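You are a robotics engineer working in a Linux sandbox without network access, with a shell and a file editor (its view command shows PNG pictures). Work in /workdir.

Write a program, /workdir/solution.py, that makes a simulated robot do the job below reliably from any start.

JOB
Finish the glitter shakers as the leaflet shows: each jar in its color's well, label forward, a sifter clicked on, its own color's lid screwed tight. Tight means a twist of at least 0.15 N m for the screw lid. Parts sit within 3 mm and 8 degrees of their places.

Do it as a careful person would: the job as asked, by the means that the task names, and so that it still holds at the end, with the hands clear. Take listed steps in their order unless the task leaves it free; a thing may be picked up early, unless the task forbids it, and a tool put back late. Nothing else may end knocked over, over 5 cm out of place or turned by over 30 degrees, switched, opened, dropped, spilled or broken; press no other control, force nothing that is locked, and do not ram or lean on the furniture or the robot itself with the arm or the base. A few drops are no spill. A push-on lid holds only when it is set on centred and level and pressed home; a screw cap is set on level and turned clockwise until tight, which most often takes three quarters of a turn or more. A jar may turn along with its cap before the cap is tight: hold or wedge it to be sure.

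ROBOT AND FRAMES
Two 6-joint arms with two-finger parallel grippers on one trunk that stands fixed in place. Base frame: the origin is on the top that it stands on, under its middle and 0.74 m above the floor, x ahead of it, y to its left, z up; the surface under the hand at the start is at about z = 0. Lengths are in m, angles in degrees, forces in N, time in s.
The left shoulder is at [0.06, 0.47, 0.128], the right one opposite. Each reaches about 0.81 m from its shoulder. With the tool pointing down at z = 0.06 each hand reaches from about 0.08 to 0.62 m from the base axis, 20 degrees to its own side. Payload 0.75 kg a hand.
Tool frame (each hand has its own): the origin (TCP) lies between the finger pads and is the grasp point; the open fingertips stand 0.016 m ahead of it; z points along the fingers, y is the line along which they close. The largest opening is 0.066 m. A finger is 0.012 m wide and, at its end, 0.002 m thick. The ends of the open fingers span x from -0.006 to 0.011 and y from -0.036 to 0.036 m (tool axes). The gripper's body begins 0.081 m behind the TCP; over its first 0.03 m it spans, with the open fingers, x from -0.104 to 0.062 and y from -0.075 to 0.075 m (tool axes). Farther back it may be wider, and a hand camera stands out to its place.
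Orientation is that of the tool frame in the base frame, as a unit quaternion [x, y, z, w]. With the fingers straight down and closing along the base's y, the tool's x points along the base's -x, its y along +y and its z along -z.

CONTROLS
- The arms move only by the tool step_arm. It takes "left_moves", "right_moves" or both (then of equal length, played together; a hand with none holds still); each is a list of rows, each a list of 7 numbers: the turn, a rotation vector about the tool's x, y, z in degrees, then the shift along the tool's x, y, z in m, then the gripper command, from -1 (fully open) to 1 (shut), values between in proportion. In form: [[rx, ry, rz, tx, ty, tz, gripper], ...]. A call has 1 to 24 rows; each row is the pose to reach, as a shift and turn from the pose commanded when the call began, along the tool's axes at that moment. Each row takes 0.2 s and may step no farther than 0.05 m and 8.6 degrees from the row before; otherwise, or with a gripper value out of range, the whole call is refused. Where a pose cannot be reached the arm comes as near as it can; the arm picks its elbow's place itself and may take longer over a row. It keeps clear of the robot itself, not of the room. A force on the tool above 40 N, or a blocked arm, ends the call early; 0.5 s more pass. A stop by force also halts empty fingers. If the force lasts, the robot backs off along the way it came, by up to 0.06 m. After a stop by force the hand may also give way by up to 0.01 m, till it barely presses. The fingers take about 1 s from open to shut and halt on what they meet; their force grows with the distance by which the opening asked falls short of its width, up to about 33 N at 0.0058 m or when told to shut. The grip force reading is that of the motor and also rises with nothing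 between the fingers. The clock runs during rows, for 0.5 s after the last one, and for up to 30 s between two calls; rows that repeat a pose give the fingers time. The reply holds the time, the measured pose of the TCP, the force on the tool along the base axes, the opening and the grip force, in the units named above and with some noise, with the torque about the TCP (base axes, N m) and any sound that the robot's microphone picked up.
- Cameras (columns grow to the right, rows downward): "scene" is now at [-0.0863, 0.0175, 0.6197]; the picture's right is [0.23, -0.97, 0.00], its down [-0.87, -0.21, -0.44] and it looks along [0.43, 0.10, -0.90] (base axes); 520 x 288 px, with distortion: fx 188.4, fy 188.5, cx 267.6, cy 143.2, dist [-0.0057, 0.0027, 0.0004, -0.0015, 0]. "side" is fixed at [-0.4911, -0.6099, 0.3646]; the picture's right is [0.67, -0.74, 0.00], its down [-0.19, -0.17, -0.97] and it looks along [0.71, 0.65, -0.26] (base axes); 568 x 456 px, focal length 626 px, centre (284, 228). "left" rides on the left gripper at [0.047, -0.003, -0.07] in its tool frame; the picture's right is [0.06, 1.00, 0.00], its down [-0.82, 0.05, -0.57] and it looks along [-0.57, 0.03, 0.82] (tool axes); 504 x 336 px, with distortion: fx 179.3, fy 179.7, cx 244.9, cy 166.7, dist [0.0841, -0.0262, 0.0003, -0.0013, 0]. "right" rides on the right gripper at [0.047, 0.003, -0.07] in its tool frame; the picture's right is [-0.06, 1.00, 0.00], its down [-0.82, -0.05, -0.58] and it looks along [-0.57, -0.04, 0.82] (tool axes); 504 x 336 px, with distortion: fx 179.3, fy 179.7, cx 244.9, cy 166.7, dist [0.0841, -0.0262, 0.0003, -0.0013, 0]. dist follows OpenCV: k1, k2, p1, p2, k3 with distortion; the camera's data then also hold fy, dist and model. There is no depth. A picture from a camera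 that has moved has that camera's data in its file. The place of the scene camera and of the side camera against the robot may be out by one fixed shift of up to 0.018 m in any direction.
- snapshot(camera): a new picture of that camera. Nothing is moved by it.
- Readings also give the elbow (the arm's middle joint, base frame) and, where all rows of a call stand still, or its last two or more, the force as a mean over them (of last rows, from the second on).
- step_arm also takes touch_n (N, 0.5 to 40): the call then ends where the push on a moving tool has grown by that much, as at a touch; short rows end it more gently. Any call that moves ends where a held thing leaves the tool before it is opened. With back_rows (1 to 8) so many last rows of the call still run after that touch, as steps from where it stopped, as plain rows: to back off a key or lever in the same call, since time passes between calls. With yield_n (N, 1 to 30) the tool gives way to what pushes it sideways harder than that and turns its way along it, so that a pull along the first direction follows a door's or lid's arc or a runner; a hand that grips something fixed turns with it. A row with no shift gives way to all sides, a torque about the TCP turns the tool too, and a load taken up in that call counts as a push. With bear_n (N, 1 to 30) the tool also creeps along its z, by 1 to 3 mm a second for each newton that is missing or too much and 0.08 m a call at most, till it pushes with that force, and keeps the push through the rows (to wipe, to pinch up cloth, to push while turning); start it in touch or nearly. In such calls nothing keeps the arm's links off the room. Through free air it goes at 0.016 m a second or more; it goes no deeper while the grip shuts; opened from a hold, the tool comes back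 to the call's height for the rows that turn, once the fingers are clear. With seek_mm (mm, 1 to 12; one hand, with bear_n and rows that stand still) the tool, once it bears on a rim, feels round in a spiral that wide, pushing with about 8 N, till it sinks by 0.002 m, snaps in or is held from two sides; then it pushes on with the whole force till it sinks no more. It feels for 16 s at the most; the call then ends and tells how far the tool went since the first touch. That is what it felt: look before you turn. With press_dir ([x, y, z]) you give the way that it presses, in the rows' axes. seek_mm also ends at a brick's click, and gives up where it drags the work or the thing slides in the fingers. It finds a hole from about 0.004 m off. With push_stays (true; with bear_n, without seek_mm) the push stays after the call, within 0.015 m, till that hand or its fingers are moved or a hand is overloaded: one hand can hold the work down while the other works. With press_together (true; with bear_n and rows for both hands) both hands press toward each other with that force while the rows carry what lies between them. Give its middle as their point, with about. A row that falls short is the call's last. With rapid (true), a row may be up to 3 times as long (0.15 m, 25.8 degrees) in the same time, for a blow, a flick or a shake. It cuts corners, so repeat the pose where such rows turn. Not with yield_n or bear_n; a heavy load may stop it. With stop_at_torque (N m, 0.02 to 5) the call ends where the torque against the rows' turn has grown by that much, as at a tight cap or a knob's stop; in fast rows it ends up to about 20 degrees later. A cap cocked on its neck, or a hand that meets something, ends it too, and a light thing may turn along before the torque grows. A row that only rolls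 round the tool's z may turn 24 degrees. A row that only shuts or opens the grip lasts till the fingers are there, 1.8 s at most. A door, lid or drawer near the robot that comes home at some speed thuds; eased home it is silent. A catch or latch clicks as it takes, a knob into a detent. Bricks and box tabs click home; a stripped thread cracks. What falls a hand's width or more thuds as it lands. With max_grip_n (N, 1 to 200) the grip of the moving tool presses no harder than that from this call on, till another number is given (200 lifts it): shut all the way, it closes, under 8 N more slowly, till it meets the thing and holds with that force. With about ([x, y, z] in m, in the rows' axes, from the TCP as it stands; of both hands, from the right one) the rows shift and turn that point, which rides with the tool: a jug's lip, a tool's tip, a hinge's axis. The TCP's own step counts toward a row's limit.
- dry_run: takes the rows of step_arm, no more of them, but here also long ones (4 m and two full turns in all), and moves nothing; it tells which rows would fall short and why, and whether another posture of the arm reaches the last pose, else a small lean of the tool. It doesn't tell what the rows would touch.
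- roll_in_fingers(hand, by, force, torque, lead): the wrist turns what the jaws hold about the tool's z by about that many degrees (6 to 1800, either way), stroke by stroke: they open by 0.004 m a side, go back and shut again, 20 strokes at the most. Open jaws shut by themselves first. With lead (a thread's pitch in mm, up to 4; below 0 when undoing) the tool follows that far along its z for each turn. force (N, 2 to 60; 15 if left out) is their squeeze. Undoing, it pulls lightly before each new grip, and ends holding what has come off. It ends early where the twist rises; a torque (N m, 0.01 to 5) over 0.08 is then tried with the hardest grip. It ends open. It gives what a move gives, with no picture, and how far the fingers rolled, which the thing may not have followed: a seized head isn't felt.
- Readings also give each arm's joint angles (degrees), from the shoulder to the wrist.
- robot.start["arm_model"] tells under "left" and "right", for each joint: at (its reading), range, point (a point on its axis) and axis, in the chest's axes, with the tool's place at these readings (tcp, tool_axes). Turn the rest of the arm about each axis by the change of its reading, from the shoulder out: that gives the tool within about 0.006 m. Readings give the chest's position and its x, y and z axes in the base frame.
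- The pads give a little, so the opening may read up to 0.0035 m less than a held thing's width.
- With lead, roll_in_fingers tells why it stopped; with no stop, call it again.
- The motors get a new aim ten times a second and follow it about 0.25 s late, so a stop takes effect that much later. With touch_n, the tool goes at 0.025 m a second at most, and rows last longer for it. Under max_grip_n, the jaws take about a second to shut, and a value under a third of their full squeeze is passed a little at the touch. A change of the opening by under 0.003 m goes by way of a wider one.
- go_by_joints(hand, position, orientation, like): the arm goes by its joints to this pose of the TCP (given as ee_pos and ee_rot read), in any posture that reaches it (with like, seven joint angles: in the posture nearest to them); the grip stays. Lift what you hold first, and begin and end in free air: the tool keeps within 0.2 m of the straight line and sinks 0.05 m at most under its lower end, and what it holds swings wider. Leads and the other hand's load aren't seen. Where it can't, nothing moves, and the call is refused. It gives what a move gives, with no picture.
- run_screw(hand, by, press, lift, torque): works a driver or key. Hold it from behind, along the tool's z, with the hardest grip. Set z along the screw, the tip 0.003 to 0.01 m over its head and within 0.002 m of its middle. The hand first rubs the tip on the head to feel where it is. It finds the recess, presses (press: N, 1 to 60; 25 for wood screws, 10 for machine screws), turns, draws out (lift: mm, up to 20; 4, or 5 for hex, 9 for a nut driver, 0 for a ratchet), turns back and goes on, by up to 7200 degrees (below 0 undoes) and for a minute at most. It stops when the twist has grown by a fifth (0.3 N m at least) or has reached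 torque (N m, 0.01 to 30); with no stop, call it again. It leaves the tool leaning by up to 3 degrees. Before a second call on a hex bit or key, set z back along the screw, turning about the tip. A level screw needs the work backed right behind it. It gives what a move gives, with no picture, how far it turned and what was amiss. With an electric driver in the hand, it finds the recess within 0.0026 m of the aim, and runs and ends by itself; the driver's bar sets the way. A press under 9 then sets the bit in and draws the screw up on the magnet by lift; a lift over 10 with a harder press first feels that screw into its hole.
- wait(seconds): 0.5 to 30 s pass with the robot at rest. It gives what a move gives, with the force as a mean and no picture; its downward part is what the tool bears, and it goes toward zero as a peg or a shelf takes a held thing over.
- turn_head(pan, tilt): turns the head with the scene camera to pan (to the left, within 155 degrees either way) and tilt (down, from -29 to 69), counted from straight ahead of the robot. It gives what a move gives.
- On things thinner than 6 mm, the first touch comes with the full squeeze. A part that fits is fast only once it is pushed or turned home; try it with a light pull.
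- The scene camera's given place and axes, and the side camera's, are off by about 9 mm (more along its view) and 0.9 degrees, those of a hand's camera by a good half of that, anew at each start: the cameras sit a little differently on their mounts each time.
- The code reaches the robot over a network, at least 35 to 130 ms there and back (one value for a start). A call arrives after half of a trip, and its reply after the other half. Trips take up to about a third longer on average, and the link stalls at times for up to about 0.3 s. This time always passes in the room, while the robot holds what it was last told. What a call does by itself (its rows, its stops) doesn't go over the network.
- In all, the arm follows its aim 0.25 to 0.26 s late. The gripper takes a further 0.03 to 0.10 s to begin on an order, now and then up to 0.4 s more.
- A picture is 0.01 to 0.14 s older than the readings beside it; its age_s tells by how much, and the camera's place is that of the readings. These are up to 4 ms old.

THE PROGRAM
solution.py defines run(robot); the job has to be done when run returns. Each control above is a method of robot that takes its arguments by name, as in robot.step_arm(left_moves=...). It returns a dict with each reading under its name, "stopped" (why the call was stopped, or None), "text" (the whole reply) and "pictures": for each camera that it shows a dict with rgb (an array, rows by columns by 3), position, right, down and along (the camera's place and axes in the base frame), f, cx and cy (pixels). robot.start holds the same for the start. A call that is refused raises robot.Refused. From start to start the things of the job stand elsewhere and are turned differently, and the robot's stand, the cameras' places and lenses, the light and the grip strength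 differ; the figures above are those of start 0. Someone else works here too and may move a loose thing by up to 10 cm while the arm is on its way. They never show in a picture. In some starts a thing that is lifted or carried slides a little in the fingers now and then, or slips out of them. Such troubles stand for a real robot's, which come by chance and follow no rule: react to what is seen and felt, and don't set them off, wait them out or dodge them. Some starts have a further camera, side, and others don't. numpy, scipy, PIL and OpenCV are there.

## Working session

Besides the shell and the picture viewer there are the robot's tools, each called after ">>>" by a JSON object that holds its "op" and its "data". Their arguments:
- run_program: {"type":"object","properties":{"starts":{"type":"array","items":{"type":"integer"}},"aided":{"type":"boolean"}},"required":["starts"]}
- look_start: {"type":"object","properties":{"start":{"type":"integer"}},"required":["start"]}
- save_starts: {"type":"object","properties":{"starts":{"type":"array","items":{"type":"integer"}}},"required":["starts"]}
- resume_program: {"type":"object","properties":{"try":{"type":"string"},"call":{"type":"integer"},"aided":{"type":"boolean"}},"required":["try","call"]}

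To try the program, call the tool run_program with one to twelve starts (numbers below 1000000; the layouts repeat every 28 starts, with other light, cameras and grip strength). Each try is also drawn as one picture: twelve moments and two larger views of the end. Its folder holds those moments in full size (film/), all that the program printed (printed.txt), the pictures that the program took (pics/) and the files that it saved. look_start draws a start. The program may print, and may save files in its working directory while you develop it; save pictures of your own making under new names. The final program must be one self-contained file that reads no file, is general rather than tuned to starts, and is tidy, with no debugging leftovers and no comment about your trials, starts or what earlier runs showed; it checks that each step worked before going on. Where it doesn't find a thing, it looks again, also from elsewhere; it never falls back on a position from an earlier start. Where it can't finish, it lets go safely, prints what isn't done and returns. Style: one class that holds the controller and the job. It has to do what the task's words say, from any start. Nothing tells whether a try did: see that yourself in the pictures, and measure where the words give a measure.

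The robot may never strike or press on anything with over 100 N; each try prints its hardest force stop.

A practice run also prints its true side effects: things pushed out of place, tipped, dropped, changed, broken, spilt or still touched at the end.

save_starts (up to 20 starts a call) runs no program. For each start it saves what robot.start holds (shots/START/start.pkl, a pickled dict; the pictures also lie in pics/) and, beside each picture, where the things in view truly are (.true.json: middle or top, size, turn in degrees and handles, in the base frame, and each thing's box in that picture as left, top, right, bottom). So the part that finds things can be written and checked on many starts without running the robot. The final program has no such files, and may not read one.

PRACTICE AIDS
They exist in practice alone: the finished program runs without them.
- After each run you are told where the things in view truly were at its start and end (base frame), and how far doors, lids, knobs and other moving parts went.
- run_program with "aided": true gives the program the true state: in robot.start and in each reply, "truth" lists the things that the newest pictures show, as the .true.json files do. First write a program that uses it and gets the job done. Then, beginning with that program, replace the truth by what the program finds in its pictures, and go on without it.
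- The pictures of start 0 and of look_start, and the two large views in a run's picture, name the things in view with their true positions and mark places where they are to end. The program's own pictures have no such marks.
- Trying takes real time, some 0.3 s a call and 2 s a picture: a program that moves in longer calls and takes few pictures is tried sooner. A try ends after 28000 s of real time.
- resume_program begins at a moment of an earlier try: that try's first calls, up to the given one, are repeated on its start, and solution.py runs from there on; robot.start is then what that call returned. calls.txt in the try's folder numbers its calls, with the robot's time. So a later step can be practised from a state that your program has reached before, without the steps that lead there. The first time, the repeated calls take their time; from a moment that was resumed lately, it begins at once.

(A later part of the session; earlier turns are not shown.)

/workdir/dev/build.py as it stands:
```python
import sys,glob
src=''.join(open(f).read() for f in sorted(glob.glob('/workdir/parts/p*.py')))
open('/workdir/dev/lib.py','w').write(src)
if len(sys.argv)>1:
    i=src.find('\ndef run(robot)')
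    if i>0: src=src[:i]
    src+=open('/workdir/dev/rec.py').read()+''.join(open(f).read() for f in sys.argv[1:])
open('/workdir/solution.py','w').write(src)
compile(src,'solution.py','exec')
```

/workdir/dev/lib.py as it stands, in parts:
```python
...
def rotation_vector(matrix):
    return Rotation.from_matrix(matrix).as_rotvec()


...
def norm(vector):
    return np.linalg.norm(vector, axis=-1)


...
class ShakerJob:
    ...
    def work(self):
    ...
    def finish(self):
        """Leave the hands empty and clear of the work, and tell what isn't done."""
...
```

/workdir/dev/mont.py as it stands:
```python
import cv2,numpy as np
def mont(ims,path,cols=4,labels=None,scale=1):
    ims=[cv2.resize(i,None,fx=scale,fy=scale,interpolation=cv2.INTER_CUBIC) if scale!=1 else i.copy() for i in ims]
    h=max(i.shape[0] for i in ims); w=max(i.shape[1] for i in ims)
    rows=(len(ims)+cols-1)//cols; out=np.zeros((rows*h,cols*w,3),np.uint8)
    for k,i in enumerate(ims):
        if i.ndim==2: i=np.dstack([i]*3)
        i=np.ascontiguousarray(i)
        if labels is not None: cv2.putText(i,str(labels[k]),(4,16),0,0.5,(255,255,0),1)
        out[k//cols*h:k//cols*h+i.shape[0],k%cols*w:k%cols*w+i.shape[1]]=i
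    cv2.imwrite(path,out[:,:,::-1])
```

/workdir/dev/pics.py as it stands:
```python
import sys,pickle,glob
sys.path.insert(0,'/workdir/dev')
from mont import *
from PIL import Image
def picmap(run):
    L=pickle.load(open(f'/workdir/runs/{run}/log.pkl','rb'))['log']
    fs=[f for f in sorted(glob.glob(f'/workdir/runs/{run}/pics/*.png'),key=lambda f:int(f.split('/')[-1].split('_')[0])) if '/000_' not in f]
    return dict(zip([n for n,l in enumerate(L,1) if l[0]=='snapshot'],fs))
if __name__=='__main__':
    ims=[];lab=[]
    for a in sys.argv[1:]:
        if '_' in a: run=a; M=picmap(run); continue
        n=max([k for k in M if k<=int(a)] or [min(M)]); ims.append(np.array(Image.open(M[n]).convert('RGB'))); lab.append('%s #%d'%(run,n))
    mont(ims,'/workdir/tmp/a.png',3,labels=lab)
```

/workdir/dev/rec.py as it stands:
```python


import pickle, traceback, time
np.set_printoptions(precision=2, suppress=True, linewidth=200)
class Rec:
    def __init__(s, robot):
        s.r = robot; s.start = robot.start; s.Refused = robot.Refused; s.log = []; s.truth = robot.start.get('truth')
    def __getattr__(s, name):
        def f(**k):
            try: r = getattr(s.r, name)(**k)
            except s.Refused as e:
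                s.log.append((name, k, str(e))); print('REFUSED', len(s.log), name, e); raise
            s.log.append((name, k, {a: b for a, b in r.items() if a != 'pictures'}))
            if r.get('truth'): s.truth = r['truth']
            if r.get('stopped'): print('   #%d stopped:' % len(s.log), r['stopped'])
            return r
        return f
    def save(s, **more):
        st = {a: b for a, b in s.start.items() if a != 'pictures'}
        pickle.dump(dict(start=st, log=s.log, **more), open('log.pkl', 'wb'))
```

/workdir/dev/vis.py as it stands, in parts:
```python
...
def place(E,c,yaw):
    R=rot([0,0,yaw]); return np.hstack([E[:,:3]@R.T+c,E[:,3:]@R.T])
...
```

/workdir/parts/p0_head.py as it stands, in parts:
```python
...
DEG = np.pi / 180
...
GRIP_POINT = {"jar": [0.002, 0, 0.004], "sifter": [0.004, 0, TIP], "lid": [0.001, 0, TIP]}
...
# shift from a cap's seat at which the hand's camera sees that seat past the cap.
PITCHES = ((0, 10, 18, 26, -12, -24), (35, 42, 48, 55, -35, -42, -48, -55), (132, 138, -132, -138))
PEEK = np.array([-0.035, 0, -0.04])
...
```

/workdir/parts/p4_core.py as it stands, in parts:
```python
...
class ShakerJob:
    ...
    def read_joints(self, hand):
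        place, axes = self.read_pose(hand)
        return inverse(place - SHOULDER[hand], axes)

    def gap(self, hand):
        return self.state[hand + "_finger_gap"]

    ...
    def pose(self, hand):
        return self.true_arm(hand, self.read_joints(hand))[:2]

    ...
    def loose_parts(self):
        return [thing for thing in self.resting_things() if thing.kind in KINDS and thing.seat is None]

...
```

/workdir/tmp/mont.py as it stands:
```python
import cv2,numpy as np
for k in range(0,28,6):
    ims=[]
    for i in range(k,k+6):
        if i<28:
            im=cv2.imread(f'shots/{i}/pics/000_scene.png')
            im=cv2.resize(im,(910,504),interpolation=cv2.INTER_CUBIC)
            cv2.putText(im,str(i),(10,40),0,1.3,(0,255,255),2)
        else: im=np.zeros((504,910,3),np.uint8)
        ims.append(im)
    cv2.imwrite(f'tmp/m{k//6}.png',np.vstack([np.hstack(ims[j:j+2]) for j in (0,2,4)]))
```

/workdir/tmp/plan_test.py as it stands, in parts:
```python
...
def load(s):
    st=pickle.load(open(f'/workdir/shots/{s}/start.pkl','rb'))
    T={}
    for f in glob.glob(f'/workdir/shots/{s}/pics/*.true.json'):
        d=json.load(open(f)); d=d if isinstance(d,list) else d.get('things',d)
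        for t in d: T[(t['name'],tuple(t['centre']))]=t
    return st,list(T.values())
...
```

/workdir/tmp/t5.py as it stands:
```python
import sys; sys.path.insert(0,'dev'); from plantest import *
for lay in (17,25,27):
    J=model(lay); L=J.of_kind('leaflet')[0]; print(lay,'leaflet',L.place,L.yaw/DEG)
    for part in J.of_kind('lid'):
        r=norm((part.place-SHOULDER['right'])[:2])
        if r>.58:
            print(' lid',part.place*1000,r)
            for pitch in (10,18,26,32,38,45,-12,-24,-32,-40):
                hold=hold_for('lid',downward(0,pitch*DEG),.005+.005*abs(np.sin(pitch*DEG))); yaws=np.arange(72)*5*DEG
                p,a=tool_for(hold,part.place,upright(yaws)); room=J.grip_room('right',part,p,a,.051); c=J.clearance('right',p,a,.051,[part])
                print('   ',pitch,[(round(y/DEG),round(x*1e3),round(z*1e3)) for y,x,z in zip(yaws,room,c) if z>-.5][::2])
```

```bash
cd /workdir && sed -i "s/if r>.58:/if not any(J.grips(h,part,PITCHES[0]) for h in HANDS):/; s/for lay in (17,25,27)/for lay in (17,25)/" tmp/t5.py && python3 tmp/t5.py | cut -c1-330
```

```text
17 leaflet [ 0.62 -0.06  0.  ] -90.0
 lid [ 390. -400.    4.] 0.33734255586866
    10 [(0, -46, -46), (10, -46, -46), (20, -46, -46), (30, -46, -46), (40, -46, -46), (50, -46, -46), (60, -46, -46), (70, -46, -46), (80, -46, -46), (90, -46, -46), (100, -44, -44), (110, -44, -44), (120, -42, -39), (130, -44, -43), (140, -44, -44), (150, -46, -45), (160, -46, -46), (170, -46, -46), (210, -46, -46), (220, -46,
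    18 [(0, -46, -46), (10, -46, -46), (20, -46, -46), (30, -46, -46), (40, -46, -46), (50, -46, -46), (60, -46, -46), (70, -46, -46), (80, -46, -46), (90, -46, -46), (100, -46, -46), (110, -43, -43), (120, -43, -42), (130, -43, -43), (140, -45, -43), (150, -46, -46), (160, -46, -46), (170, -46, -46), (220, -46, -46), (230, -46,
    26 [(0, -46, -46), (10, -46, -46), (20, -46, -46), (30, -46, -46), (40, -46, -46), (50, -46, -46), (60, -46, -46), (70, -46, -46), (80, -46, -46), (90, -46, -46), (100, -46, -46), (110, -45, -43), (120, -42, -42), (130, -43, -42), (140, -46, -46), (150, -46, -46), (160, -46, -46), (170, -46, -46), (220, -46, -46), (230, -46,
    32 [(0, -45, -45), (30, -45, -45), (40, -45, -45), (50, -45, -45), (60, -45, -45), (70, -45, -45), (80, -45, -45), (90, -45, -45), (100, -45, -45), (110, -45, -45), (120, -42, -42), (130, -45, -43), (140, -45, -45), (150, -45, -45), (160, -45, -45), (170, -45, -45), (220, -45, -45), (230, -45, -45), (240, -45, -45), (250, -4
    38 [(0, -45, -45), (30, -45, -45), (40, -45, -45), (50, -45, -45), (60, -45, -45), (70, -45, -45), (80, -45, -45), (90, -45, -45), (100, -45, -45), (110, -45, -45), (120, -45, -45), (130, -45, -45), (140, -45, -45), (150, -45, -45), (160, -45, -45), (170, -45, -45), (220, -45, -45), (230, -45, -45), (240, -45, -45), (250, -4
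    45 [(0, -43, -43), (20, -48, -48), (30, -48, -48), (40, -48, -48), (50, -48, -48), (60, -48, -48), (70, -48, -48), (80, -48, -48), (90, -48, -48), (100, -48, -48), (110, -48, -48), (120, -48, -48), (130, -48, -48), (140, -48, -48), (150, -48, -48), (160, -48, -48), (215, -48, -48), (225, -48, -48), (235, -46, -43), (245, -43
    -12 [(0, -46, -46), (10, -46, -46), (20, -46, -46), (30, -46, -46), (40, -46, -46), (50, -46, -46), (60, -46, -46), (70, -46, -46), (80, -46, -46), (90, -46, -46), (100, -43, -41), (110, -38, -36), (120, -34, -32), (130, -37, -34), (140, -41, -39), (150, -46, -45), (160, -46, -46), (170, -46, -46), (180, -46, -46), (210, -46
    -24 [(0, -46, -46), (10, -46, -46), (20, -46, -46), (30, -46, -46), (40, -46, -46), (50, -46, -46), (60, -46, -46), (70, -46, -46), (80, -46, -46), (90, -42, -41), (100, -39, -36), (110, -36, -34), (120, -34, -29), (130, -36, -32), (140, -37, -34), (150, -42, -39), (160, -45, -45), (170, -46, -46), (180, -46, -46), (200, -46
    -32 [(0, -46, -46), (10, -46, -46), (20, -46, -46), (30, -46, -46), (40, -46, -46), (50, -46, -46), (60, -46, -46), (70, -46, -46), (80, -44, -44), (90, -42, -38), (100, -37, -34), (110, -35, -32), (120, -33, -27), (130, -35, -30), (140, -36, -34), (150, -40, -36), (160, -42, -41), (170, -46, -46), (180, -46, -46), (210, -46
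    -40 [(0, -47, -47), (10, -47, -47), (20, -47, -47), (30, -47, -47), (40, -47, -47), (50, -46, -46), (60, -45, -45), (70, -45, -45), (80, -42, -40), (90, -40, -34), (100, -36, -34), (110, -34, -30), (120, -32, -26), (130, -33, -28), (140, -36, -33), (150, -38, -34), (160, -42, -38), (170, -44, -44), (180, -45, -45), (200, -10
25 leaflet [ 0.62 -0.09  0.  ] -90.0
 lid [ 473. -409.    4.] 0.4174805384685614
    10 [(0, -40, -40), (10, -37, -37), (20, -37, -37), (30, -35, -35), (40, -35, -34), (50, -37, -37), (60, -43, -43), (70, -44, -44), (80, -44, -44), (90, -46, -46), (100, -46, -46), (110, -46, -46), (120, -46, -46), (130, -46, -46), (140, -46, -46), (150, -46, -46), (160, -42, -42), (170, -37, -37), (210, -24, -24), (220, -23,
    18 [(0, -43, -43), (10, -38, -38), (20, -38, -38), (30, -38, -38), (40, -38, -38), (50, -41, -40), (60, -43, -43), (70, -43, -43), (80, -46, -46), (90, -46, -46), (100, -46, -46), (110, -46, -46), (120, -46, -46), (130, -46, -46), (140, -46, -46), (150, -44, -44), (160, -38, -38), (170, -37, -37), (210, -22, -22), (220, -18,
    26 [(0, -42, -42), (10, -42, -41), (20, -40, -40), (30, -40, -40), (40, -40, -40), (50, -42, -42), (60, -42, -42), (70, -46, -46), (80, -46, -46), (90, -46, -46), (100, -46, -46), (110, -46, -46), (120, -46, -46), (130, -46, -46), (140, -46, -46), (150, -41, -41), (160, -40, -40), (170, -36, -36), (215, -15, -15), (225, -20,
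    32 [(0, -42, -42), (10, -42, -42), (20, -42, -42), (30, -42, -42), (40, -42, -42), (50, -42, -42), (60, -43, -43), (70, -45, -45), (80, -45, -45), (90, -45, -45), (100, -45, -45), (110, -45, -45), (120, -45, -45), (130, -45, -45), (140, -44, -44), (150, -42, -42), (160, -40, -40), (170, -36, -36), (215, -16, -15), (225, -19,
    38 [(20, -45, -45), (30, -45, -45), (40, -45, -45), (50, -45, -45), (60, -45, -45), (70, -45, -45), (80, -45, -45), (90, -45, -45), (100, -45, -45), (110, -45, -45), (120, -45, -45), (130, -45, -45), (140, -45, -45), (150, -45, -45), (160, -39, -39), (170, -35, -35), (215, -16, -14), (225, -19, -17), (235, -24, -22), (245, -
    45 [(0, -1000, -48), (15, -1000, -48), (25, -48, -48), (35, -48, -48), (45, -48, -48), (55, -48, -48), (65, -48, -48), (75, -48, -48), (85, -48, -48), (95, -48, -48), (105, -48, -48), (115, -48, -48), (125, -48, -48), (135, -48, -48), (145, -47, -47), (155, -41, -41), (165, -37, -37), (205, -14, -12), (215, -16, -16), (225, 
    -12 [(0, -36, -36), (10, -32, -32), (20, -27, -27), (30, -23, -23), (40, -23, -22), (50, -28, -27), (60, -33, -32), (70, -38, -38), (80, -44, -44), (90, -46, -46), (100, -46, -46), (110, -46, -46), (120, -46, -46), (130, -46, -46), (140, -46, -46), (150, -46, -46), (160, -44, -44), (170, -44, -44), (200, -38, -38), (210, -38
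    -24 [(0, -33, -33), (10, -27, -27), (20, -20, -20), (30, -17, -17), (40, -22, -20), (50, -27, -25), (60, -32, -29), (70, -36, -34), (80, -39, -38), (90, -44, -44), (100, -46, -46), (110, -46, -46), (120, -46, -46), (130, -46, -46), (140, -46, -46), (150, -46, -46), (160, -46, -46), (170, -42, -42), (180, -42, -42), (200, -40
    -32 [(0, -30, -30), (10, -25, -23), (20, -20, -19), (30, -18, -17), (40, -22, -19), (50, -26, -24), (60, -31, -27), (70, -35, -32), (80, -37, -35), (90, -42, -41), (100, -46, -46), (110, -46, -46), (120, -46, -46), (130, -46, -46), (140, -46, -46), (150, -46, -46), (160, -46, -46), (170, -46, -46), (180, -43, -43), (195, -43
    -40 [(0, -29, -27), (10, -24, -21), (20, -20, -19), (30, -17, -16), (40, -24, -20), (50, -26, -24), (60, -30, -26), (70, -33, -30), (80, -36, -34), (90, -40, -38), (100, -44, -44), (110, -45, -45), (120, -47, -47), (130, -47, -47), (140, -47, -47), (150, -47, -47), (160, -47, -47), (170, -47, -47), (200, -47, -47), (210, -47
```

```bash
cd /workdir && sed -i 's/^PITCHES = ((0, 10, 18, 26, -12, -24)/PITCHES = ((0, 10, 18, 26, 34, -12, -24, -32)/' parts/p0_head.py && cat > dev/trace.py <<'E'

def nm(t): return t.kind[:3] + (t.colour or '')[:2] + ('' if not getattr(t, 'tip', 0) else '@%d' % t.tip)
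class Traced(ShakerJob):
    def say(s, *a): print('#%d %.0fs' % (len(s.robot.log), s.state['time']), *a, flush=True)
    def survey(s):
        super().survey(); s.say('survey', [a.fingers_known for a in s.arms.values()], ' '.join('%s(%.0f,%.0f)' % (nm(t), *(t.place[:2] * 1e3)) for t in s.things), 'heaps', len(s.heaps))
    def fit(s, view, thing, reach):
        s.lastfit = super().fit(view, thing, reach); return s.lastfit
    def locate(s, view, thing, reach):
        p = thing.place.copy(); ok = super().locate(view, thing, reach); f = s.lastfit
        s.say('  locate', nm(thing), ok, f and '%.2f' % f.share, (thing.place - p) * 1e3, 'z %.1f' % (thing.place[2] * 1e3)); return ok
    def see_load(s, view):
        arm = s.arms[view.name]; h = arm.hold; super().see_load(view); k = arm.hold; pinch = (GRIP_POINT[arm.load.kind] - h[0]) @ h[1]
        s.say('  load', 'UNSEEN' if k is h else '', 'foot', (k[0] - h[0]) * 1e3, 'pinch', (k[0] + k[1] @ pinch - GRIP_POINT[arm.load.kind]) * 1e3, 'turn', rotation_vector(k[1] @ h[1].T) / DEG)
    def take(s, part, grip):
        s.say('TAKE', nm(part), grip.hand, 'for', s.errand, 'gap %.0f h %.1f pitch %.0f' % (grip.gap * 1e3, grip.height * 1e3, np.arccos(-np.clip(grip.hold[1][2, 2], -1, 1)) / DEG), part.place * 1e3); return super().take(part, grip)
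    def shut_on(s, hand, kind):
        ok = super().shut_on(hand, kind); s.say('  shut', ok, '%.1f' % (s.gap(hand) * 1e3), 'gf %.0f' % s.state[hand + '_grip_force'], s.arms[hand].hold and ''); return ok
    def lower(s, hand, place, axes, heights):
        r = super().lower(hand, place, axes, heights); s.say('  lower', np.array(heights) * 1e3, 'off', (s.pose(hand)[0] - place) @ axes * [1e3, 1e3, -1e3], 'Fz %.1f' % s.state[hand + '_wrist_force'][2], 'snap' * ('heard' in s.state['text'])); return r
    def roll(s, hand, angle, pace, *a, **k):
        j = s.read_joints(hand)[5]; r = super().roll(hand, angle, pace, *a, **k)
        s.say('  roll %.0f got %.1f' % (angle / DEG, (s.read_joints(hand)[5] - j) / DEG), 'z %.1f' % (s.pose(hand)[0][2] * 1e3), 'T', np.array(r[hand + '_torque']), 'F', np.array(r[hand + '_wrist_force']), 'gap %.1f' % (s.gap(hand) * 1e3), [l for l in r['text'].split('\n') if 'heard' in l]); return r
    def stand(s, hand, stood): s.say('STAND', nm(stood), stood.place * 1e3); return super().stand(hand, stood)
    def deliver(s, hand, index): s.say('DELIVER', index); return super().deliver(hand, index)
    def look_for_label(s, jar):
        s.say('LABEL', nm(jar), jar.label); super().look_for_label(jar); s.say('  label', jar.label)
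    def forget(s, part): s.say('  forget', nm(part)); super().forget(part)
    def take_stock(s, views, region):
        super().take_stock(views, region); s.say('  stock', len(views), ' '.join('%s(%.0f,%.0f)' % (nm(t), *(t.place[:2] * 1e3)) for t in s.loose_parts()))
    def recover(s, trouble):
        s.say('TROUBLE', trouble); s.notes.append('#%d %s' % (len(s.robot.log), trouble)); super().recover(trouble)
    def fetch(s, *a):
        pickle.dump({k: v for k, v in vars(s).items() if k not in ('robot', 'state')}, open('state%04d.pkl' % len(s.robot.log), 'wb'))
        return super().fetch(*a)
def main(J):
    J.work(); J.finish()
def run(robot):
    import sys
    so = sys.stdout; sys.stdout = open('out.txt', 'w')
    r = Rec(robot); J = Traced(r); J.notes = []
    try: main(J)
    except Exception: traceback.print_exc(file=so, limit=-2); traceback.print_exc(file=sys.stdout)
    sys.stdout.close(); sys.stdout = so
    print(sum(t.home for t in J.things), 'home;', '; '.join(J.notes)[:400])
    r.save(errors=J.errors)
E
python3 dev/build.py dev/trace.py
```

```text
(no output)
```

>>> {"op": "run_program", "data": {"starts": [57,61,75], "aided": true}}

```text
start 57: the program ran to its end; ended at 1842 s after 1364 calls; force stops 0; side effects: none; picture: runs/010_start57/film.png
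truly, at the start (base frame, m): shaker caddy middle [0.249, 0.051, 0.019], turned -179.0 degrees; glitter jar middle [0.316, 0.15, 0.044], turned 138.0 degrees; glitter jar middle [0.12, 0.28, 0.044], turned -65.0 degrees; glitter jar middle [0.259, 0.333, 0.048], turned 169.0 degrees; glitter jar middle [0.42, 0.288, 0.044], turned 129.0 degrees; sifter middle [0.289, -0.33, 0.009], turned -65.0 degrees; screw lid middle [0.247, -0.078, 0.011], turned 148.0 degrees; sifter middle [0.066, -0.071, 0.005], turned -7.0 degrees; screw lid middle [-0.001, -0.205, 0.011], turned 147.0 degrees; sifter middle [0.099, -0.184, 0.005], turned 6.0 degrees; screw lid middle [0.342, -0.263, 0.015], turned 101.0 degrees; sifter middle [0.278, -0.22, 0.009], turned -157.0 degrees; screw lid middle [0.146, -0.064, 0.011], turned -156.0 degrees; jar tray middle [0.26, 0.285, 0.005], turned -90.0 degrees; shaker leaflet middle [0.52, 0.0, 0.133], turned -90.0 degrees; lid tray middle [0.265, -0.285, 0.005], turned -90.0 degrees
truly, at the end (base frame, m): shaker caddy middle [0.251, 0.048, 0.019], turned -179.0 degrees; glitter jar middle [0.357, 0.05, 0.054], turned -179.0 degrees; glitter jar middle [0.286, 0.049, 0.054], turned 0.0 degrees; glitter jar middle [0.215, 0.03, 0.058], turned -179.0 degrees; glitter jar middle [0.143, 0.045, 0.054], turned 178.0 degrees; sifter middle [0.143, 0.045, 0.094], turned -51.0 degrees; screw lid middle [0.091, 0.163, 0.011], turned 60.0 degrees; sifter middle [0.286, 0.049, 0.094], turned -167.0 degrees; screw lid middle [0.286, 0.049, 0.093], turned 76.0 degrees; sifter middle [0.06, -0.137, 0.005], turned -58.0 degrees; screw lid middle [0.342, -0.263, 0.015], turned 101.0 degrees; sifter middle [0.357, 0.05, 0.094], turned 123.0 degrees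; screw lid middle [0.143, 0.045, 0.091], turned 176.0 degrees; purple sock middle [0.183, -0.84, 0.004], its own corners (two of the hem, then the upper outer ends) [[0.282, -0.733, 0.005], [0.128, -0.802, 0.005], [0.118, -0.977, 0.006], [0.175, -0.977, 0.007]], the middle of its top edge [0.201, -0.817, 0.001], 100% lying open; purple sock middle [-0.037, -0.84, 0.004], its own corners (two of the hem, then the upper outer ends) [[0.062, -0.733, 0.005], [-0.092, -0.802, 0.005], [-0.102, -0.977, 0.006], [-0.045, -0.977, 0.007]], the middle of its top edge [-0.019, -0.817, 0.001], 100% lying open; teal t-shirt middle [0.343, -0.521, 0.032], its own corners (two of the hem, then the upper outer ends) [[0.264, -0.525, 0.001], [0.336, -0.517, 0.001], [0.392, -0.619, 0.001], [0.288, -0.444, 0.001]], the middle of its top edge [0.427, -0.543, 0.005], 20% lying open
9 home; #125 the jar slipped out of the fingers; #236 the green jar isn't where it was; #294 the green jar isn't where it was; #320 the green jar isn't where it was; #406 the left hand finds no clear way; #482 the sifter isn't where it was; #595 the green jar isn't where it was; #610 go_by_joints was refused: it found no way there; nothing moved; #625 go_by_joints was refused: it found no way there; nothi

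start 61: the program ran to its end; ended at 898 s after 634 calls; force stops 0; side effects: none; picture: runs/010_start61/film.png
truly, at the start (base frame, m): shaker caddy middle [0.28, 0.05, 0.019], turned -90.0 degrees; glitter jar middle [0.329, 0.354, 0.048], turned 33.0 degrees; glitter jar middle [0.186, 0.083, 0.044], turned -160.0 degrees; glitter jar middle [0.094, 0.126, 0.044], turned -95.0 degrees; glitter jar middle [0.369, 0.132, 0.044], turned -108.0 degrees; sifter middle [0.054, -0.102, 0.005], turned 73.0 degrees; screw lid middle [0.206, -0.201, 0.015], turned 155.0 degrees; sifter middle [0.179, -0.03, 0.005], turned -23.0 degrees; screw lid middle [0.366, -0.251, 0.015], turned -65.0 degrees; sifter middle [0.378, -0.072, 0.005], turned 142.0 degrees; screw lid middle [0.138, -0.121, 0.011], turned 77.0 degrees; sifter middle [0.425, 0.051, 0.005], turned -33.0 degrees; screw lid middle [0.285, -0.279, 0.015], turned 68.0 degrees; lid tray middle [0.315, -0.235, 0.005], turned -90.0 degrees; teal t-shirt middle [0.393, -0.471, 0.032], its own corners (two of the hem, then the upper outer ends) [[0.314, -0.475, 0.001], [0.386, -0.467, 0.001], [0.442, -0.569, 0.001], [0.338, -0.394, 0.001]], the middle of its top edge [0.477, -0.493, 0.005], 20% lying open; shaker leaflet middle [0.57, 0.05, 0.133], turned -90.0 degrees
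truly, at the end (base frame, m): shaker caddy middle [0.29, 0.029, 0.019], turned -92.0 degrees; glitter jar middle [0.292, 0.137, 0.054], turned -93.0 degrees; glitter jar middle [0.291, 0.065, 0.054], turned -95.0 degrees; glitter jar middle [0.289, -0.007, 0.054], turned -95.0 degrees; glitter jar middle [0.287, -0.079, 0.054], turned -94.0 degrees; sifter middle [0.287, -0.079, 0.094], turned 38.0 degrees; screw lid middle [0.292, 0.137, 0.091], turned 41.0 degrees; sifter middle [0.291, 0.065, 0.094], turned 18.0 degrees; screw lid middle [0.291, 0.065, 0.091], turned 161.0 degrees; sifter middle [0.289, -0.007, 0.094], turned -164.0 degrees; screw lid middle [0.289, -0.007, 0.091], turned -111.0 degrees; sifter middle [0.292, 0.137, 0.094], turned -48.0 degrees; screw lid middle [0.287, -0.079, 0.091], turned -103.0 degrees; purple sock middle [0.233, -0.79, 0.004], its own corners (two of the hem, then the upper outer ends) [[0.332, -0.683, 0.005], [0.178, -0.752, 0.005], [0.168, -0.927, 0.006], [0.225, -0.927, 0.007]], the middle of its top edge [0.251, -0.767, 0.001], 100% lying open; purple sock middle [0.013, -0.79, 0.004], its own corners (two of the hem, then the upper outer ends) [[0.112, -0.683, 0.005], [-0.042, -0.752, 0.005], [-0.052, -0.927, 0.006], [0.005, -0.927, 0.007]], the middle of its top edge [0.031, -0.767, 0.001], 100% lying open; teal t-shirt middle [0.393, -0.471, 0.032], its own corners (two of the hem, then the upper outer ends) [[0.314, -0.475, 0.001], [0.386, -0.467, 0.001], [0.442, -0.569, 0.001], [0.338, -0.394, 0.001]], the middle of its top edge [0.477, -0.493, 0.005], 20% lying open
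12 home; #443 the lid isn't where it was

start 75: the program ran to its end; ended at 1047 s after 769 calls; force stops 0; side effects: none; picture: runs/010_start75/film.png
truly, at the start (base frame, m): shaker caddy middle [0.23, 0.05, 0.019], turned -90.0 degrees; glitter jar middle [0.472, 0.335, 0.044], turned -98.0 degrees; glitter jar middle [0.025, 0.258, 0.044], turned -125.0 degrees; glitter jar middle [0.364, 0.096, 0.044], turned 117.0 degrees; glitter jar middle [0.052, 0.169, 0.044], turned -88.0 degrees; sifter middle [0.099, -0.113, 0.005], turned -151.0 degrees; screw lid middle [0.022, -0.143, 0.011], turned 161.0 degrees; sifter middle [0.206, -0.259, 0.009], turned -102.0 degrees; screw lid middle [0.333, -0.049, 0.011], turned 177.0 degrees; sifter middle [0.318, -0.291, 0.009], turned 179.0 degrees; screw lid middle [0.066, 0.078, 0.011], turned -11.0 degrees; sifter middle [0.386, -0.313, 0.009], turned -62.0 degrees; screw lid middle [0.146, -0.044, 0.011], turned -100.0 degrees; lid tray middle [0.265, -0.235, 0.005], turned -90.0 degrees; shaker leaflet middle [0.524, 0.055, 0.133], turned -91.0 degrees; jar tray middle [0.26, 0.335, 0.005], turned -90.0 degrees
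truly, at the end (base frame, m): shaker caddy middle [0.236, 0.026, 0.019], turned -92.0 degrees; glitter jar middle [0.24, 0.134, 0.054], turned -95.0 degrees; glitter jar middle [0.238, 0.062, 0.054], turned -95.0 degrees; glitter jar middle [0.235, -0.008, 0.054], turned -92.0 degrees; glitter jar middle [0.233, -0.081, 0.054], turned -92.0 degrees; sifter middle [0.24, 0.134, 0.094], turned -166.0 degrees; screw lid middle [0.24, 0.134, 0.091], turned -17.0 degrees; sifter middle [0.233, -0.081, 0.094], turned -88.0 degrees; screw lid middle [0.238, 0.062, 0.091], turned -25.0 degrees; sifter middle [0.235, -0.008, 0.094], turned -149.0 degrees; screw lid middle [0.235, -0.008, 0.091], turned 180.0 degrees; sifter middle [0.238, 0.062, 0.094], turned 148.0 degrees; screw lid middle [0.233, -0.081, 0.091], turned -117.0 degrees; purple sock middle [0.183, -0.79, 0.004], its own corners (two of the hem, then the upper outer ends) [[0.282, -0.682, 0.005], [0.129, -0.752, 0.005], [0.118, -0.927, 0.006], [0.175, -0.927, 0.007]], the middle of its top edge [0.201, -0.767, 0.001], 100% lying open; purple sock middle [-0.037, -0.79, 0.004], its own corners (two of the hem, then the upper outer ends) [[0.062, -0.683, 0.005], [-0.091, -0.752, 0.005], [-0.102, -0.927, 0.006], [-0.045, -0.927, 0.007]], the middle of its top edge [-0.019, -0.767, 0.001], 100% lying open; teal t-shirt middle [0.343, -0.471, 0.032], its own corners (two of the hem, then the upper outer ends) [[0.264, -0.475, 0.001], [0.336, -0.467, 0.001], [0.393, -0.569, 0.001], [0.288, -0.394, 0.001]], the middle of its top edge [0.427, -0.493, 0.005], 20% lying open
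12 home; #157 the caddy isn't where it was; #515 the purple jar isn't where it was; #561 the purple jar isn't where it was; #618 the pink jar isn't where it was
```

```bash
cd /workdir
head -130 runs/010_start61/out.txt | cut -c1-170
```

```text
#56 94s survey [True, True] cad(282,53) tra(319,-233) tra(291,364) lea(569,55) jarpi(329,358) jargr(94,128) jarpu(371,135) lidwh(370,-249) lidpu(289,-277) lidpi(209,-200)
#56 94s LABEL jargr [-0.77 -1.21 -0.15  0.  ]
#60 118s   locate jargr True 0.85 [ 0.9  -1.14  0.44] z -1.0
#60 118s   label [-0.77 -1.21 -0.52  0.06]
#60 118s TAKE jarwh left for 1 gap 58 h 54.0 pitch 0 [187.43  84.94  -0.7 ]
#63 122s   locate jarwh True 0.77 [ 0.51  0.13 -1.11] z -1.8
#66 125s   lower [21.  1.] off [0.01 0.35 0.94] Fz 0.9 
#72 131s   shut True 40.5 gf 20 None
#73 132s DELIVER 1
#75 135s   load  foot [ 3.47  0.21 -1.24] pinch [ 1.33  0.08 -1.18] turn [-0.13  2.27 -0.07]
#75 135s   locate cad True 0.92 [-0.13  0.47  0.03] z -0.0
#80 140s   lower [21.  8. -2.] off [-0.7  -0.08 -0.58] Fz 8.8 
#83 143s TAKE jarpi left for 0 gap 58 h 54.0 pitch 0 [328.2  357.82   3.49]
#86 148s   locate jarpi True 0.94 [0.29 0.51 0.27] z 3.8
#89 151s   lower [21.  1.] off [-0.24  0.16  1.78] Fz 1.2 
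#92 154s   shut True 40.3 gf 20 
#93 155s DELIVER 0
#95 160s   load  foot [ 0.45  0.25 -0.43] pinch [ 0.63  0.17 -0.43] turn [-0.09 -0.19  0.06]
#95 160s   locate cad True 0.95 [-0.08 -0.34 -0.01] z -0.0
#101 166s   lower [21.  8. -2.] off [ 0.29 -0.05 -0.14] Fz 9.3 
#104 169s TAKE jargr left for 2 gap 58 h 54.0 pitch 0 [ 94.78 126.6   -1.11]
#107 173s   locate jargr True 0.68 [-0.77  0.48 -1.14] z -2.3
#110 176s   lower [21.  1.] off [-0.04  0.12  1.05] Fz 0.4 
#112 179s   shut True 41.1 gf 20 
#113 180s DELIVER 2
#115 183s   load  foot [ 2.07 -0.13 -2.2 ] pinch [ 2.17 -0.08 -2.2 ] turn [ 0.05 -0.1  -0.03]
#115 183s   locate cad True 0.84 [-0.19  0.63 -0.06] z -0.1
#119 187s   lower [21.  8. -2.] off [0.49 1.07 0.26] Fz 8.4 
#122 190s TAKE jarpu left for 3 gap 58 h 54.0 pitch 0 [370.57 135.28  -1.25]
#125 194s   locate jarpu True 0.72 [-0.16 -0.65 -0.18] z -1.4
#128 197s   lower [21.  1.] off [1.03 0.41 0.97] Fz 1.5 
#135 204s   shut True 40.3 gf 20 
#136 205s DELIVER 3
#136 205s STAND jarpu [390. 135.   0.]
#138 207s   load  foot [ 2.46  0.34 -0.06] pinch [0.36 0.3  0.02] turn [-0.04  2.2   0.01]
#140 209s   lower [10. -2.] off [-0.11  0.4  -0.81] Fz 7.0 
#143 213s TAKE jarpu left for 3 gap 58 h 54.0 pitch 0 [390. 135.   0.]
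#146 215s   locate jarpu True 0.73 [ 1.11 -0.79 -1.27] z -1.3
#149 218s   lower [21.  1.] off [ 0.28 -0.33  0.62] Fz 0.9 
#151 220s   shut True 40.5 gf 20 
#152 220s DELIVER 3
#155 228s   load  foot [ 1.01  0.29 -0.56] pinch [ 1.16  0.1  -0.56] turn [-0.2  -0.15  0.08]
#155 228s   locate cad True 0.90 [-0.04 -0.51  0.05] z -0.0
#160 233s   lower [21.  8. -2.] off [0.09 0.9  0.37] Fz 1.4 
#163 236s TAKE sif left for 1 gap 54 h 2.5 pitch 0 [180.97 -28.41  -0.97]
#166 241s   locate sif True 0.92 [-0.54  0.44 -0.33] z -1.3
#170 245s   lower [12.25  1.  ] off [0.09 0.74 2.41] Fz 1.9 
#177 251s   shut True 35.0 gf 20 
#178 252s DELIVER 1
#180 255s   load  foot [ 0.59 -0.22  0.72] pinch [ 1.36 -0.22  0.85] turn [ -0.02 -15.87  -0.02]
#180 255s   locate jarwh True 0.70 [ 0.55 -0.79 -0.98] z 9.0
#183 259s   lower [-3.] off [-0.98  0.75 -3.13] Fz 1.1 
#184 259s   lower [-6.] off [-1.85  0.46 -4.23] Fz 3.2 
#185 260s   lower [-9.] off [-2.31 -0.   -5.15] Fz 5.4 
#186 261s   lower [-12.] off [-2.36 -0.23 -7.54] Fz 7.6 snap
#187 262s   lower [-15.] off [-2.61  0.81 -8.41] Fz 15.4 
#190 265s TAKE sif left for 0 gap 54 h 2.5 pitch 0 [427.2   55.17  -0.72]
#193 269s   locate sif True 0.97 [-0.8   0.61 -0.07] z -0.8
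#200 275s   lower [12.25  1.  ] off [-2.   -0.36  1.64] Fz 1.1 
#204 279s   shut True 34.1 gf 20 
#205 280s DELIVER 0
#207 282s   load  foot [-1.03 -0.18  1.23] pinch [-0.14 -0.18  1.24] turn [ -0.04 -16.13  -0.01]
#207 282s   locate jarpi True 0.72 [-0.95 -0.69 -0.67] z 9.3
#211 286s   lower [-3.] off [-0.59  0.36 -2.6 ] Fz 1.2 
#212 287s   lower [-6.] off [-1.45  0.26 -4.97] Fz 2.9 
#213 288s   lower [-9.] off [-2.53  0.7  -5.69] Fz 5.7 
#214 289s   lower [-12.] off [-2.87  0.68 -6.12] Fz 11.2 
#215 290s   lower [-15.] off [-3.28  0.7  -6.21] Fz 18.2 
#216 291s   lower [-18.] off [-3.19  0.8  -6.56] Fz 21.4 
#217 291s   lower [-21.] off [-3.57  1.1  -9.79] Fz 19.5 snap
#218 292s   lower [-24.] off [ -3.8    1.28 -10.25] Fz 26.3 
#221 295s TAKE sif right for 3 gap 54 h 2.5 pitch 0 [  55.34 -101.47   -0.93]
#227 310s   locate sif True 0.92 [ 0.35  0.35 -0.38] z -1.3
#230 313s   lower [12.25  1.  ] off [-0.18 -0.04  1.28] Fz 1.0 
#233 316s   shut True 34.1 gf 20 None
#234 317s DELIVER 3
#236 320s   load  foot [ 0.86 -0.09  0.21] pinch [ 1.16 -0.09  0.21] turn [-0.01 -7.52  0.01]
#236 320s   locate jarpu True 0.69 [ 0.64 -1.83  0.99] z 11.0
#243 327s   lower [-3.] off [-0.91 -0.39 -1.56] Fz 1.4 
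#244 328s   lower [-6.] off [-1.68 -0.19 -4.69] Fz 2.2 
#245 328s   lower [-9.] off [-1.65 -0.12 -6.51] Fz 2.7 
#246 329s   lower [-12.] off [-2.97  0.36 -7.12] Fz 9.5 
#247 330s   lower [-15.] off [-3.34  0.09 -8.66] Fz 12.1 snap
#248 331s   lower [-18.] off [-3.27  0.04 -8.76] Fz 15.5 
#251 334s TAKE sif right for 2 gap 54 h 2.5 pitch 0 [380.61 -68.97  -0.35]
#254 337s   locate sif True 1.00 [ 0.33 -0.4   0.01] z -0.3
#258 341s   lower [12.25  1.  ] off [-0.71 -0.12  2.95] Fz 1.1 
#265 348s   shut True 34.8 gf 20 
#266 349s DELIVER 2
#268 352s   load  foot [ 0.16 -0.4  -0.81] pinch [ 0.25 -0.4  -0.82] turn [ 0.03 -1.63 -0.01]
#268 352s   locate jargr True 0.63 [ 0.97 -1.03 -0.95] z 9.0
#272 356s   lower [-3.] off [ 0.44 -0.22 -3.88] Fz 1.2 
#273 357s   lower [-6.] off [-1.11  0.06 -6.95] Fz 1.2 snap
#274 358s   lower [-9.] off [-1.49  0.34 -6.77] Fz -0.7 
#277 361s TAKE lidpu right for 3 gap 61 h 5.0 pitch 0 [ 288.11 -276.92    4.56]
#280 366s   locate lidpu True 1.00 [0.21 0.36 1.09] z 5.7
#283 369s   lower [14.  1.] off [0.04 2.11 0.64] Fz 1.6 
#286 372s   shut True 41.8 gf 20 
#287 373s DELIVER 3
#289 376s   load  foot [ 0.41  0.07 -0.88] pinch [ 1.15  0.07 -0.76] turn [ 0.01 -9.28 -0.03]
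#289 376s   locate sif True 0.88 [0.23 2.17 0.02] z 89.0
#297 384s   lower [ -5. -11. -17.] off [ -2.74   0.28 -12.07] Fz 14.1 
#300 388s   roll -170 got -169.7 z 106.0 T [-0.09  0.04  0.01] F [1.9 2.7 0.3] gap 51.7 []
#304 392s   shut True 42.0 gf 20 
#306 398s   roll 82 got 81.8 z 107.8 T [-0.15 -0.07  0.04] F [-1.7 -2.   8.7] gap 42.0 []
#307 403s   roll 82 got 81.9 z 107.4 T [-0.19 -0.08  0.01] F [ 0.6 -1.3  8.8] gap 42.0 []
#308 408s   roll 82 got 82.3 z 106.0 T [-0.04 -0.05  0.06] F [-0.6 -1.5  8.6] gap 42.0 []
#309 413s   roll 82 got 81.5 z 105.4 T [ 0.05 -0.16  0.  ] F [-0.8 -1.5  7.2] gap 42.0 []
#312 418s   roll -328 got -327.7 z 105.3 T [ 0.06 -0.04  0.03] F [ 0.3 -1.3 -1. ] gap 51.9 []
#315 421s   shut True 42.0 gf 20 
#317 427s   roll 82 got 82.0 z 104.6 T [ 0.01 -0.08  0.04] F [-1.9 -4.4  9.9] gap 42.0 []
#318 432s   roll 82 got 81.6 z 103.9 T [-0.24 -0.04  0.03] F [-1.  -2.8 12.2] gap 42.0 []
   #319 stopped: stopped in row 18 (right hand): the torque grew by the amount asked; the commanded pose is now the measured one
#319 437s   roll 82 got 62.9 z 102.4 T [ 0.08 -0.03 -0.01] F [-0.1 -0.6  2. ] gap 40.9 []
#322 441s TAKE lidgr right for 2 gap 61 h 5.0 pitch 0 [ 140.18 -119.87   -1.14]
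#325 446s   locate lidgr True 0.94 [-0.05  0.38 -0.26] z -1.4
#325 446s   locate tra False None [0. 0. 0.] z 0.1
#328 449s   lower [14.  1.] off [-0.07 -0.04  0.84] Fz 1.7 
#330 451s   shut True 42.0 gf 20 
#331 452s DELIVER 2
#333 456s   load  foot [ 0.74 -0.09 -1.43] pinch [ 0.76 -0.08 -1.43] turn [ 0.04 -0.17 -0.01]
#333 456s   locate sif True 0.92 [-1.07  0.09  0.27] z 89.3
#338 461s   lower [ -5. -11. -17.] off [ -0.26  -1.02 -14.  ] Fz 9.6 
#341 465s   roll -129 got -129.1 z 106.5 T [-0.04 -0.02 -0.01] F [-0.7 -0.2 -0.3] gap 51.9 []
#345 469s   shut True 41.4 gf 20 
#347 474s   roll 82 got 81.8 z 105.6 T [-0.1  -0.08  0.06] F [ 0.8  2.5 -0.6] gap 41.4 []
#348 479s   roll 82 got 82.1 z 104.5 T [-0.01  0.02  0.02] F [ 0.7  1.8 -1.2] gap 41.4 []
#349 484s   roll 82 got 81.8 z 104.8 T [ 0.19 -0.06  0.07] F [-0.3 -0.3 -1.8] gap 41.4 []
#350 489s   roll 82 got 82.0 z 105.8 T [ 0.15 -0.1   0.04] F [-0.2 -1.3 -1.7] gap 41.4 []
#353 494s   roll -328 got -327.3 z 105.4 T [ 0.1  -0.01  0.06] F [-0.3 -1.3  0.1] gap 52.4 []
```

```bash
cd /workdir && cat > dev/tl.py <<'E'
"""Timeline of true moves of a named thing in an aided run."""
import sys,pickle,numpy as np
L=pickle.load(open(f'/workdir/runs/{sys.argv[1]}/log.pkl','rb'))['log']; last=None; out=[]
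for n,(name,k,r) in enumerate(L,1):
    if isinstance(r,str): continue
    for t in r.get('truth') or []:
        if t['name']==(sys.argv[2] if len(sys.argv)>2 else 'shaker caddy'):
            s=(round(t['centre'][0]*1e3),round(t['centre'][1]*1e3),round(t['yaw']))
            if s!=last: out.append('#%d%s'%(n,s)); last=s
print(' '.join(out).replace(', ',','))
E
python3 dev/tl.py 010_start61; python3 dev/tl.py 010_start75; grep -v "lower\|shut\|DELIV" runs/010_start61/out.txt | sed -n '/^#353/,$p' | cut -c1-130 | grep -v "roll 82 got 8[12]" | head -50; python3 dev/pics.py 010_start61 180 207 236 268 289 333
```

```text
#1(280,50,-90) #525(286,38,-91) #533(288,33,-91) #541(290,29,-91) #560(290,29,-92)
#1(230,50,-90) #339(230,49,-90) #394(231,45,-91) #403(234,33,-92) #412(236,27,-92) #455(236,26,-92)
#353 494s   roll -328 got -327.3 z 105.4 T [ 0.1  -0.01  0.06] F [-0.3 -1.3  0.1] gap 52.4 []
   #362 stopped: stopped in row 15 (right hand): the torque grew by the amount asked; the commanded pose is now the measured one
#362 515s   roll 82 got 53.8 z 104.0 T [-0.28  0.07  0.02] F [0.9 3.3 3. ] gap 41.8 []
#365 518s TAKE lidpi right for 0 gap 61 h 5.0 pitch 0 [ 208.54 -199.35    3.98]
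#368 522s   locate lidpi True 0.97 [ 0.46 -0.14  1.15] z 5.1
#368 522s   locate tra True 0.98 [ 2.12 -0.72  0.06] z 0.1
#382 536s STAND lidpi [165.   0.   0.]
#384 539s   load  foot [-0.38 -0.08 -0.1 ] pinch [ 0.39 -0.08 -0.06] turn [ 0.   -8.55  0.  ]
#389 544s TAKE lidpi left for 0 gap 61 h 5.0 pitch 0 [165.   0.   0.]
#395 564s   locate lidpi True 0.97 [-1.43  4.32 -0.95] z -0.9
#408 578s   load  foot [ 1.72  0.12 -1.25] pinch [ 2.11  0.12 -1.23] turn [ 0.03 -4.2   0.01]
#408 578s   locate sif True 0.94 [ 0.09 -0.04  0.53] z 89.5
#416 587s   roll -168 got -167.6 z 107.2 T [ 0.02 -0.05  0.  ] F [ 0.2 -1.2 -1.2] gap 51.9 []
#422 597s   roll 82 got 80.8 z 106.8 T [0.   0.04 0.07] F [-2.4  3.7 10.8] gap 41.8 []
#428 617s   roll -328 got -327.9 z 104.8 T [ 0.08  0.04 -0.01] F [ 0.9 -1.   1. ] gap 51.7 []
   #435 stopped: stopped in row 21 (left hand): the torque grew by the amount asked; the commanded pose is now the measured one
#435 637s   roll 82 got 70.6 z 101.0 T [ 0.09 -0.03 -0.04] F [ 0.3 -1.2  3.6] gap 40.9 []
#438 640s TAKE lidwh right for 1 gap 61 h 5.0 pitch 0 [ 369.12 -248.34    5.31]
#443 654s   locate lidwh False 0.22 [0. 0. 0.] z 5.3
Trying again, as the lid isn't where it was.
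#443 654s TROUBLE the lid isn't where it was
#456 674s   locate tra True 0.99 [-1.35  0.32  0.05] z 0.2
#456 674s   locate tra True 0.97 [-0.16 -0.16 -0.02] z -0.1
#456 674s   forget lidwh
#456 674s   stock 4 lidwh(411,-177)
#456 674s TAKE lidwh right for 1 gap 61 h 5.0 pitch 0 [ 411.23 -176.54    6.25]
#459 681s   locate lidwh True 1.00 [0.11 0.03 0.07] z 6.3
#467 689s STAND lidwh [165.   0.   0.]
#469 694s   load  foot [ 0.31 -0.54  0.25] pinch [ 0.23 -0.55  0.26] turn [-0.11  0.72  0.  ]
#474 699s TAKE lidwh left for 1 gap 61 h 5.0 pitch 0 [165.   0.   0.]
#480 719s   locate lidwh True 0.92 [-1.49  0.92 -0.35] z -0.3
#491 729s STAND lidwh [165.   0.   0.]
#493 730s   load  foot [ 1.38 -0.16 -0.56] pinch [ 1.98 -0.16 -0.29] turn [ -0.02 -12.53  -0.  ]
#498 736s TAKE lidwh left for 1 gap 61 h 5.0 pitch 0 [165.   0.   0.]
#501 738s   locate lidwh True 1.00 [-2.08 -2.74  0.13] z 0.1
#516 753s   load  foot [ 1.69 -0.31 -0.98] pinch [ 2.83 -0.31 -0.51] turn [ -0.04 -15.24  -0.  ]
#516 753s   locate sif True 0.78 [ 0.56 -0.66  0.18] z 89.2
#526 762s   load  foot [0.35 0.04 0.36] pinch [0.17 0.04 0.39] turn [-0.    3.03 -0.  ]
#526 762s   locate sif True 0.81 [  5.3  -10.01   0.07] z 89.2
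#534 769s   load  foot [-0.2   0.01  0.06] pinch [-0.21  0.01  0.06] turn [0.02 0.   0.  ]
#534 769s   locate sif True 0.88 [ 2.28 -4.63 -0.02] z 89.2
#542 776s   load  foot [-0.03 -0.01 -0.26] pinch [-0.05 -0.01 -0.25] turn [0.02 0.21 0.01]
#542 776s   locate sif True 0.67 [ 2.75 -4.96 -0.52] z 88.7
#548 781s   load  foot [ 0.21 -0.24  1.72] pinch [ 0.29 -0.24  1.7 ] turn [ 0.01 -1.28 -0.01]
#548 781s   locate sif True 0.75 [-0.72  0.4   1.88] z 90.6
#555 786s   load  foot [ 0.77  0.08 -0.45] pinch [ 0.57  0.08 -0.42] turn [ 0.01  2.06 -0.01]
#555 786s   locate sif True 0.80 [-0.66  0.45 -1.53] z 89.1
#561 791s   load  foot [-1.35  0.4  -2.73] pinch [-1.32  0.4  -2.74] turn [-0.02 -0.28 -0.01]
#561 791s   locate sif True 0.60 [ 0.71  0.2  -0.38] z 88.7
#570 800s   roll 0 got 0.0 z 103.0 T [0.04 0.04 0.02] F [ 1.4 -2.2  0.1] gap 51.7 []
```

View /workdir/tmp/a.png

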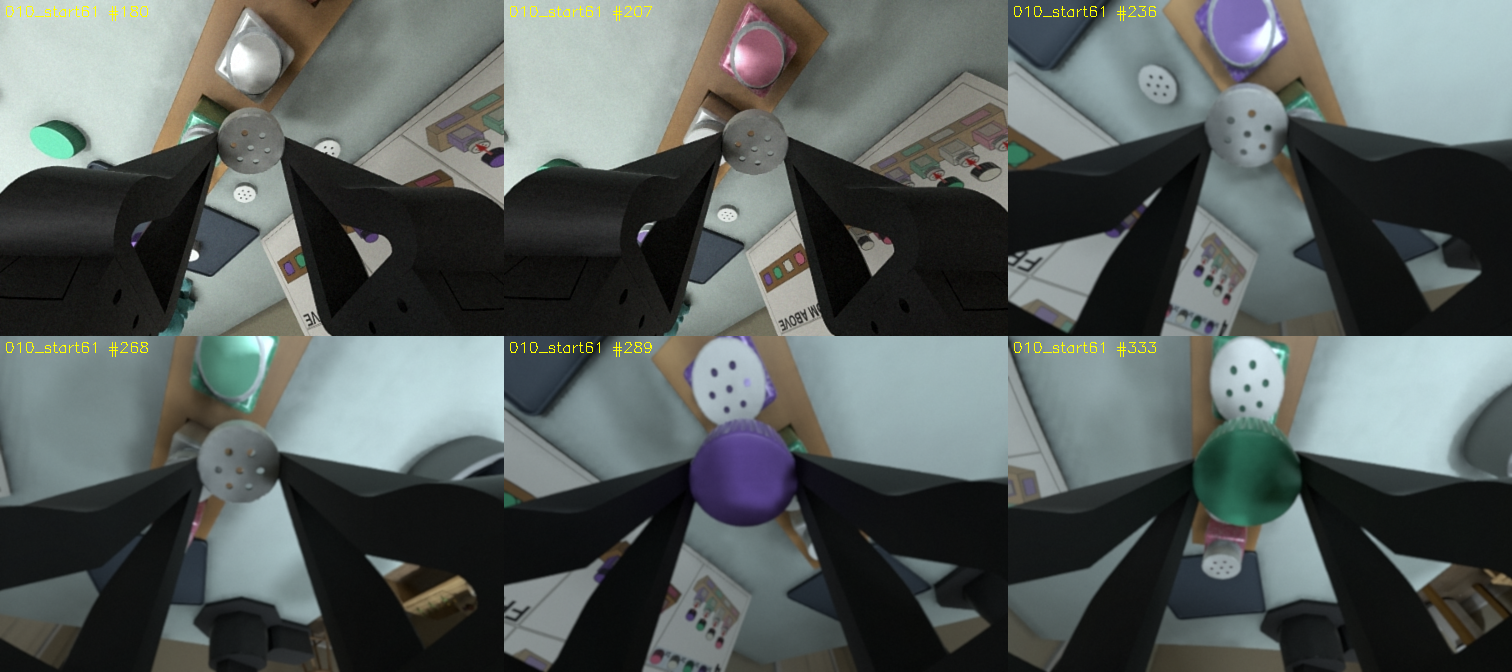

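```bash
cd /workdir && python3 - <<'E'
import pickle,numpy as np
L=pickle.load(open('runs/010_start61/log.pkl','rb'))['log']
for n in (177,178,180,183,205,207,211,236,268,289,296,333,408,493,516,522,526):
    r=L[n-1][2]; s=[x[2] for x in L[:n] if 'left_ee_pos' in x[2]][-1]
    h=min(('left','right'),key=lambda h:s[h+'_finger_gap'] if abs(s[h+'_ee_pos'][1])<.6 else 9); p=np.array(s[h+'_ee_pos'])
    T=[t for t in r.get('truth') or [] if t['name'] in('sifter','screw lid') and np.linalg.norm(t['centre']-p)<.04]
    print(n,L[n-1][0],[(t['name'],t['centre'],t['tilt']) for t in T])
E
```

```text
177 step_arm [('sifter', [0.179, -0.03, 0.005], 0)]
178 step_arm [('sifter', [0.179, -0.029, 0.019], 0)]
180 snapshot [('sifter', [0.297, 0.057, 0.132], 1)]
183 go_by_joints [('sifter', [0.281, 0.084, 0.1], 16)]
205 step_arm [('sifter', [0.424, 0.051, 0.019], 0)]
207 snapshot [('sifter', [0.296, 0.126, 0.136], 0)]
211 go_by_joints [('sifter', [0.279, 0.156, 0.101], 16)]
236 snapshot [('sifter', [0.297, -0.028, 0.135], 0)]
268 snapshot [('sifter', [0.26, 0.045, 0.133], 0)]
289 snapshot [('screw lid', [0.292, -0.028, 0.131], 1)]
296 go_by_joints [('sifter', [0.281, -0.056, 0.094], 1), ('screw lid', [0.281, -0.055, 0.098], 9)]
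333 snapshot [('screw lid', [0.274, 0.043, 0.131], 1)]
408 snapshot [('screw lid', [0.294, 0.128, 0.133], 0)]
493 snapshot [('screw lid', [0.163, -0.002, 0.034], 0)]
516 snapshot [('screw lid', [0.297, 0.056, 0.131], 0)]
522 go_by_joints [('sifter', [0.28, 0.085, 0.094], 0), ('screw lid', [0.282, 0.082, 0.112], 15)]
526 snapshot [('screw lid', [0.303, 0.044, 0.118], 15)]
```

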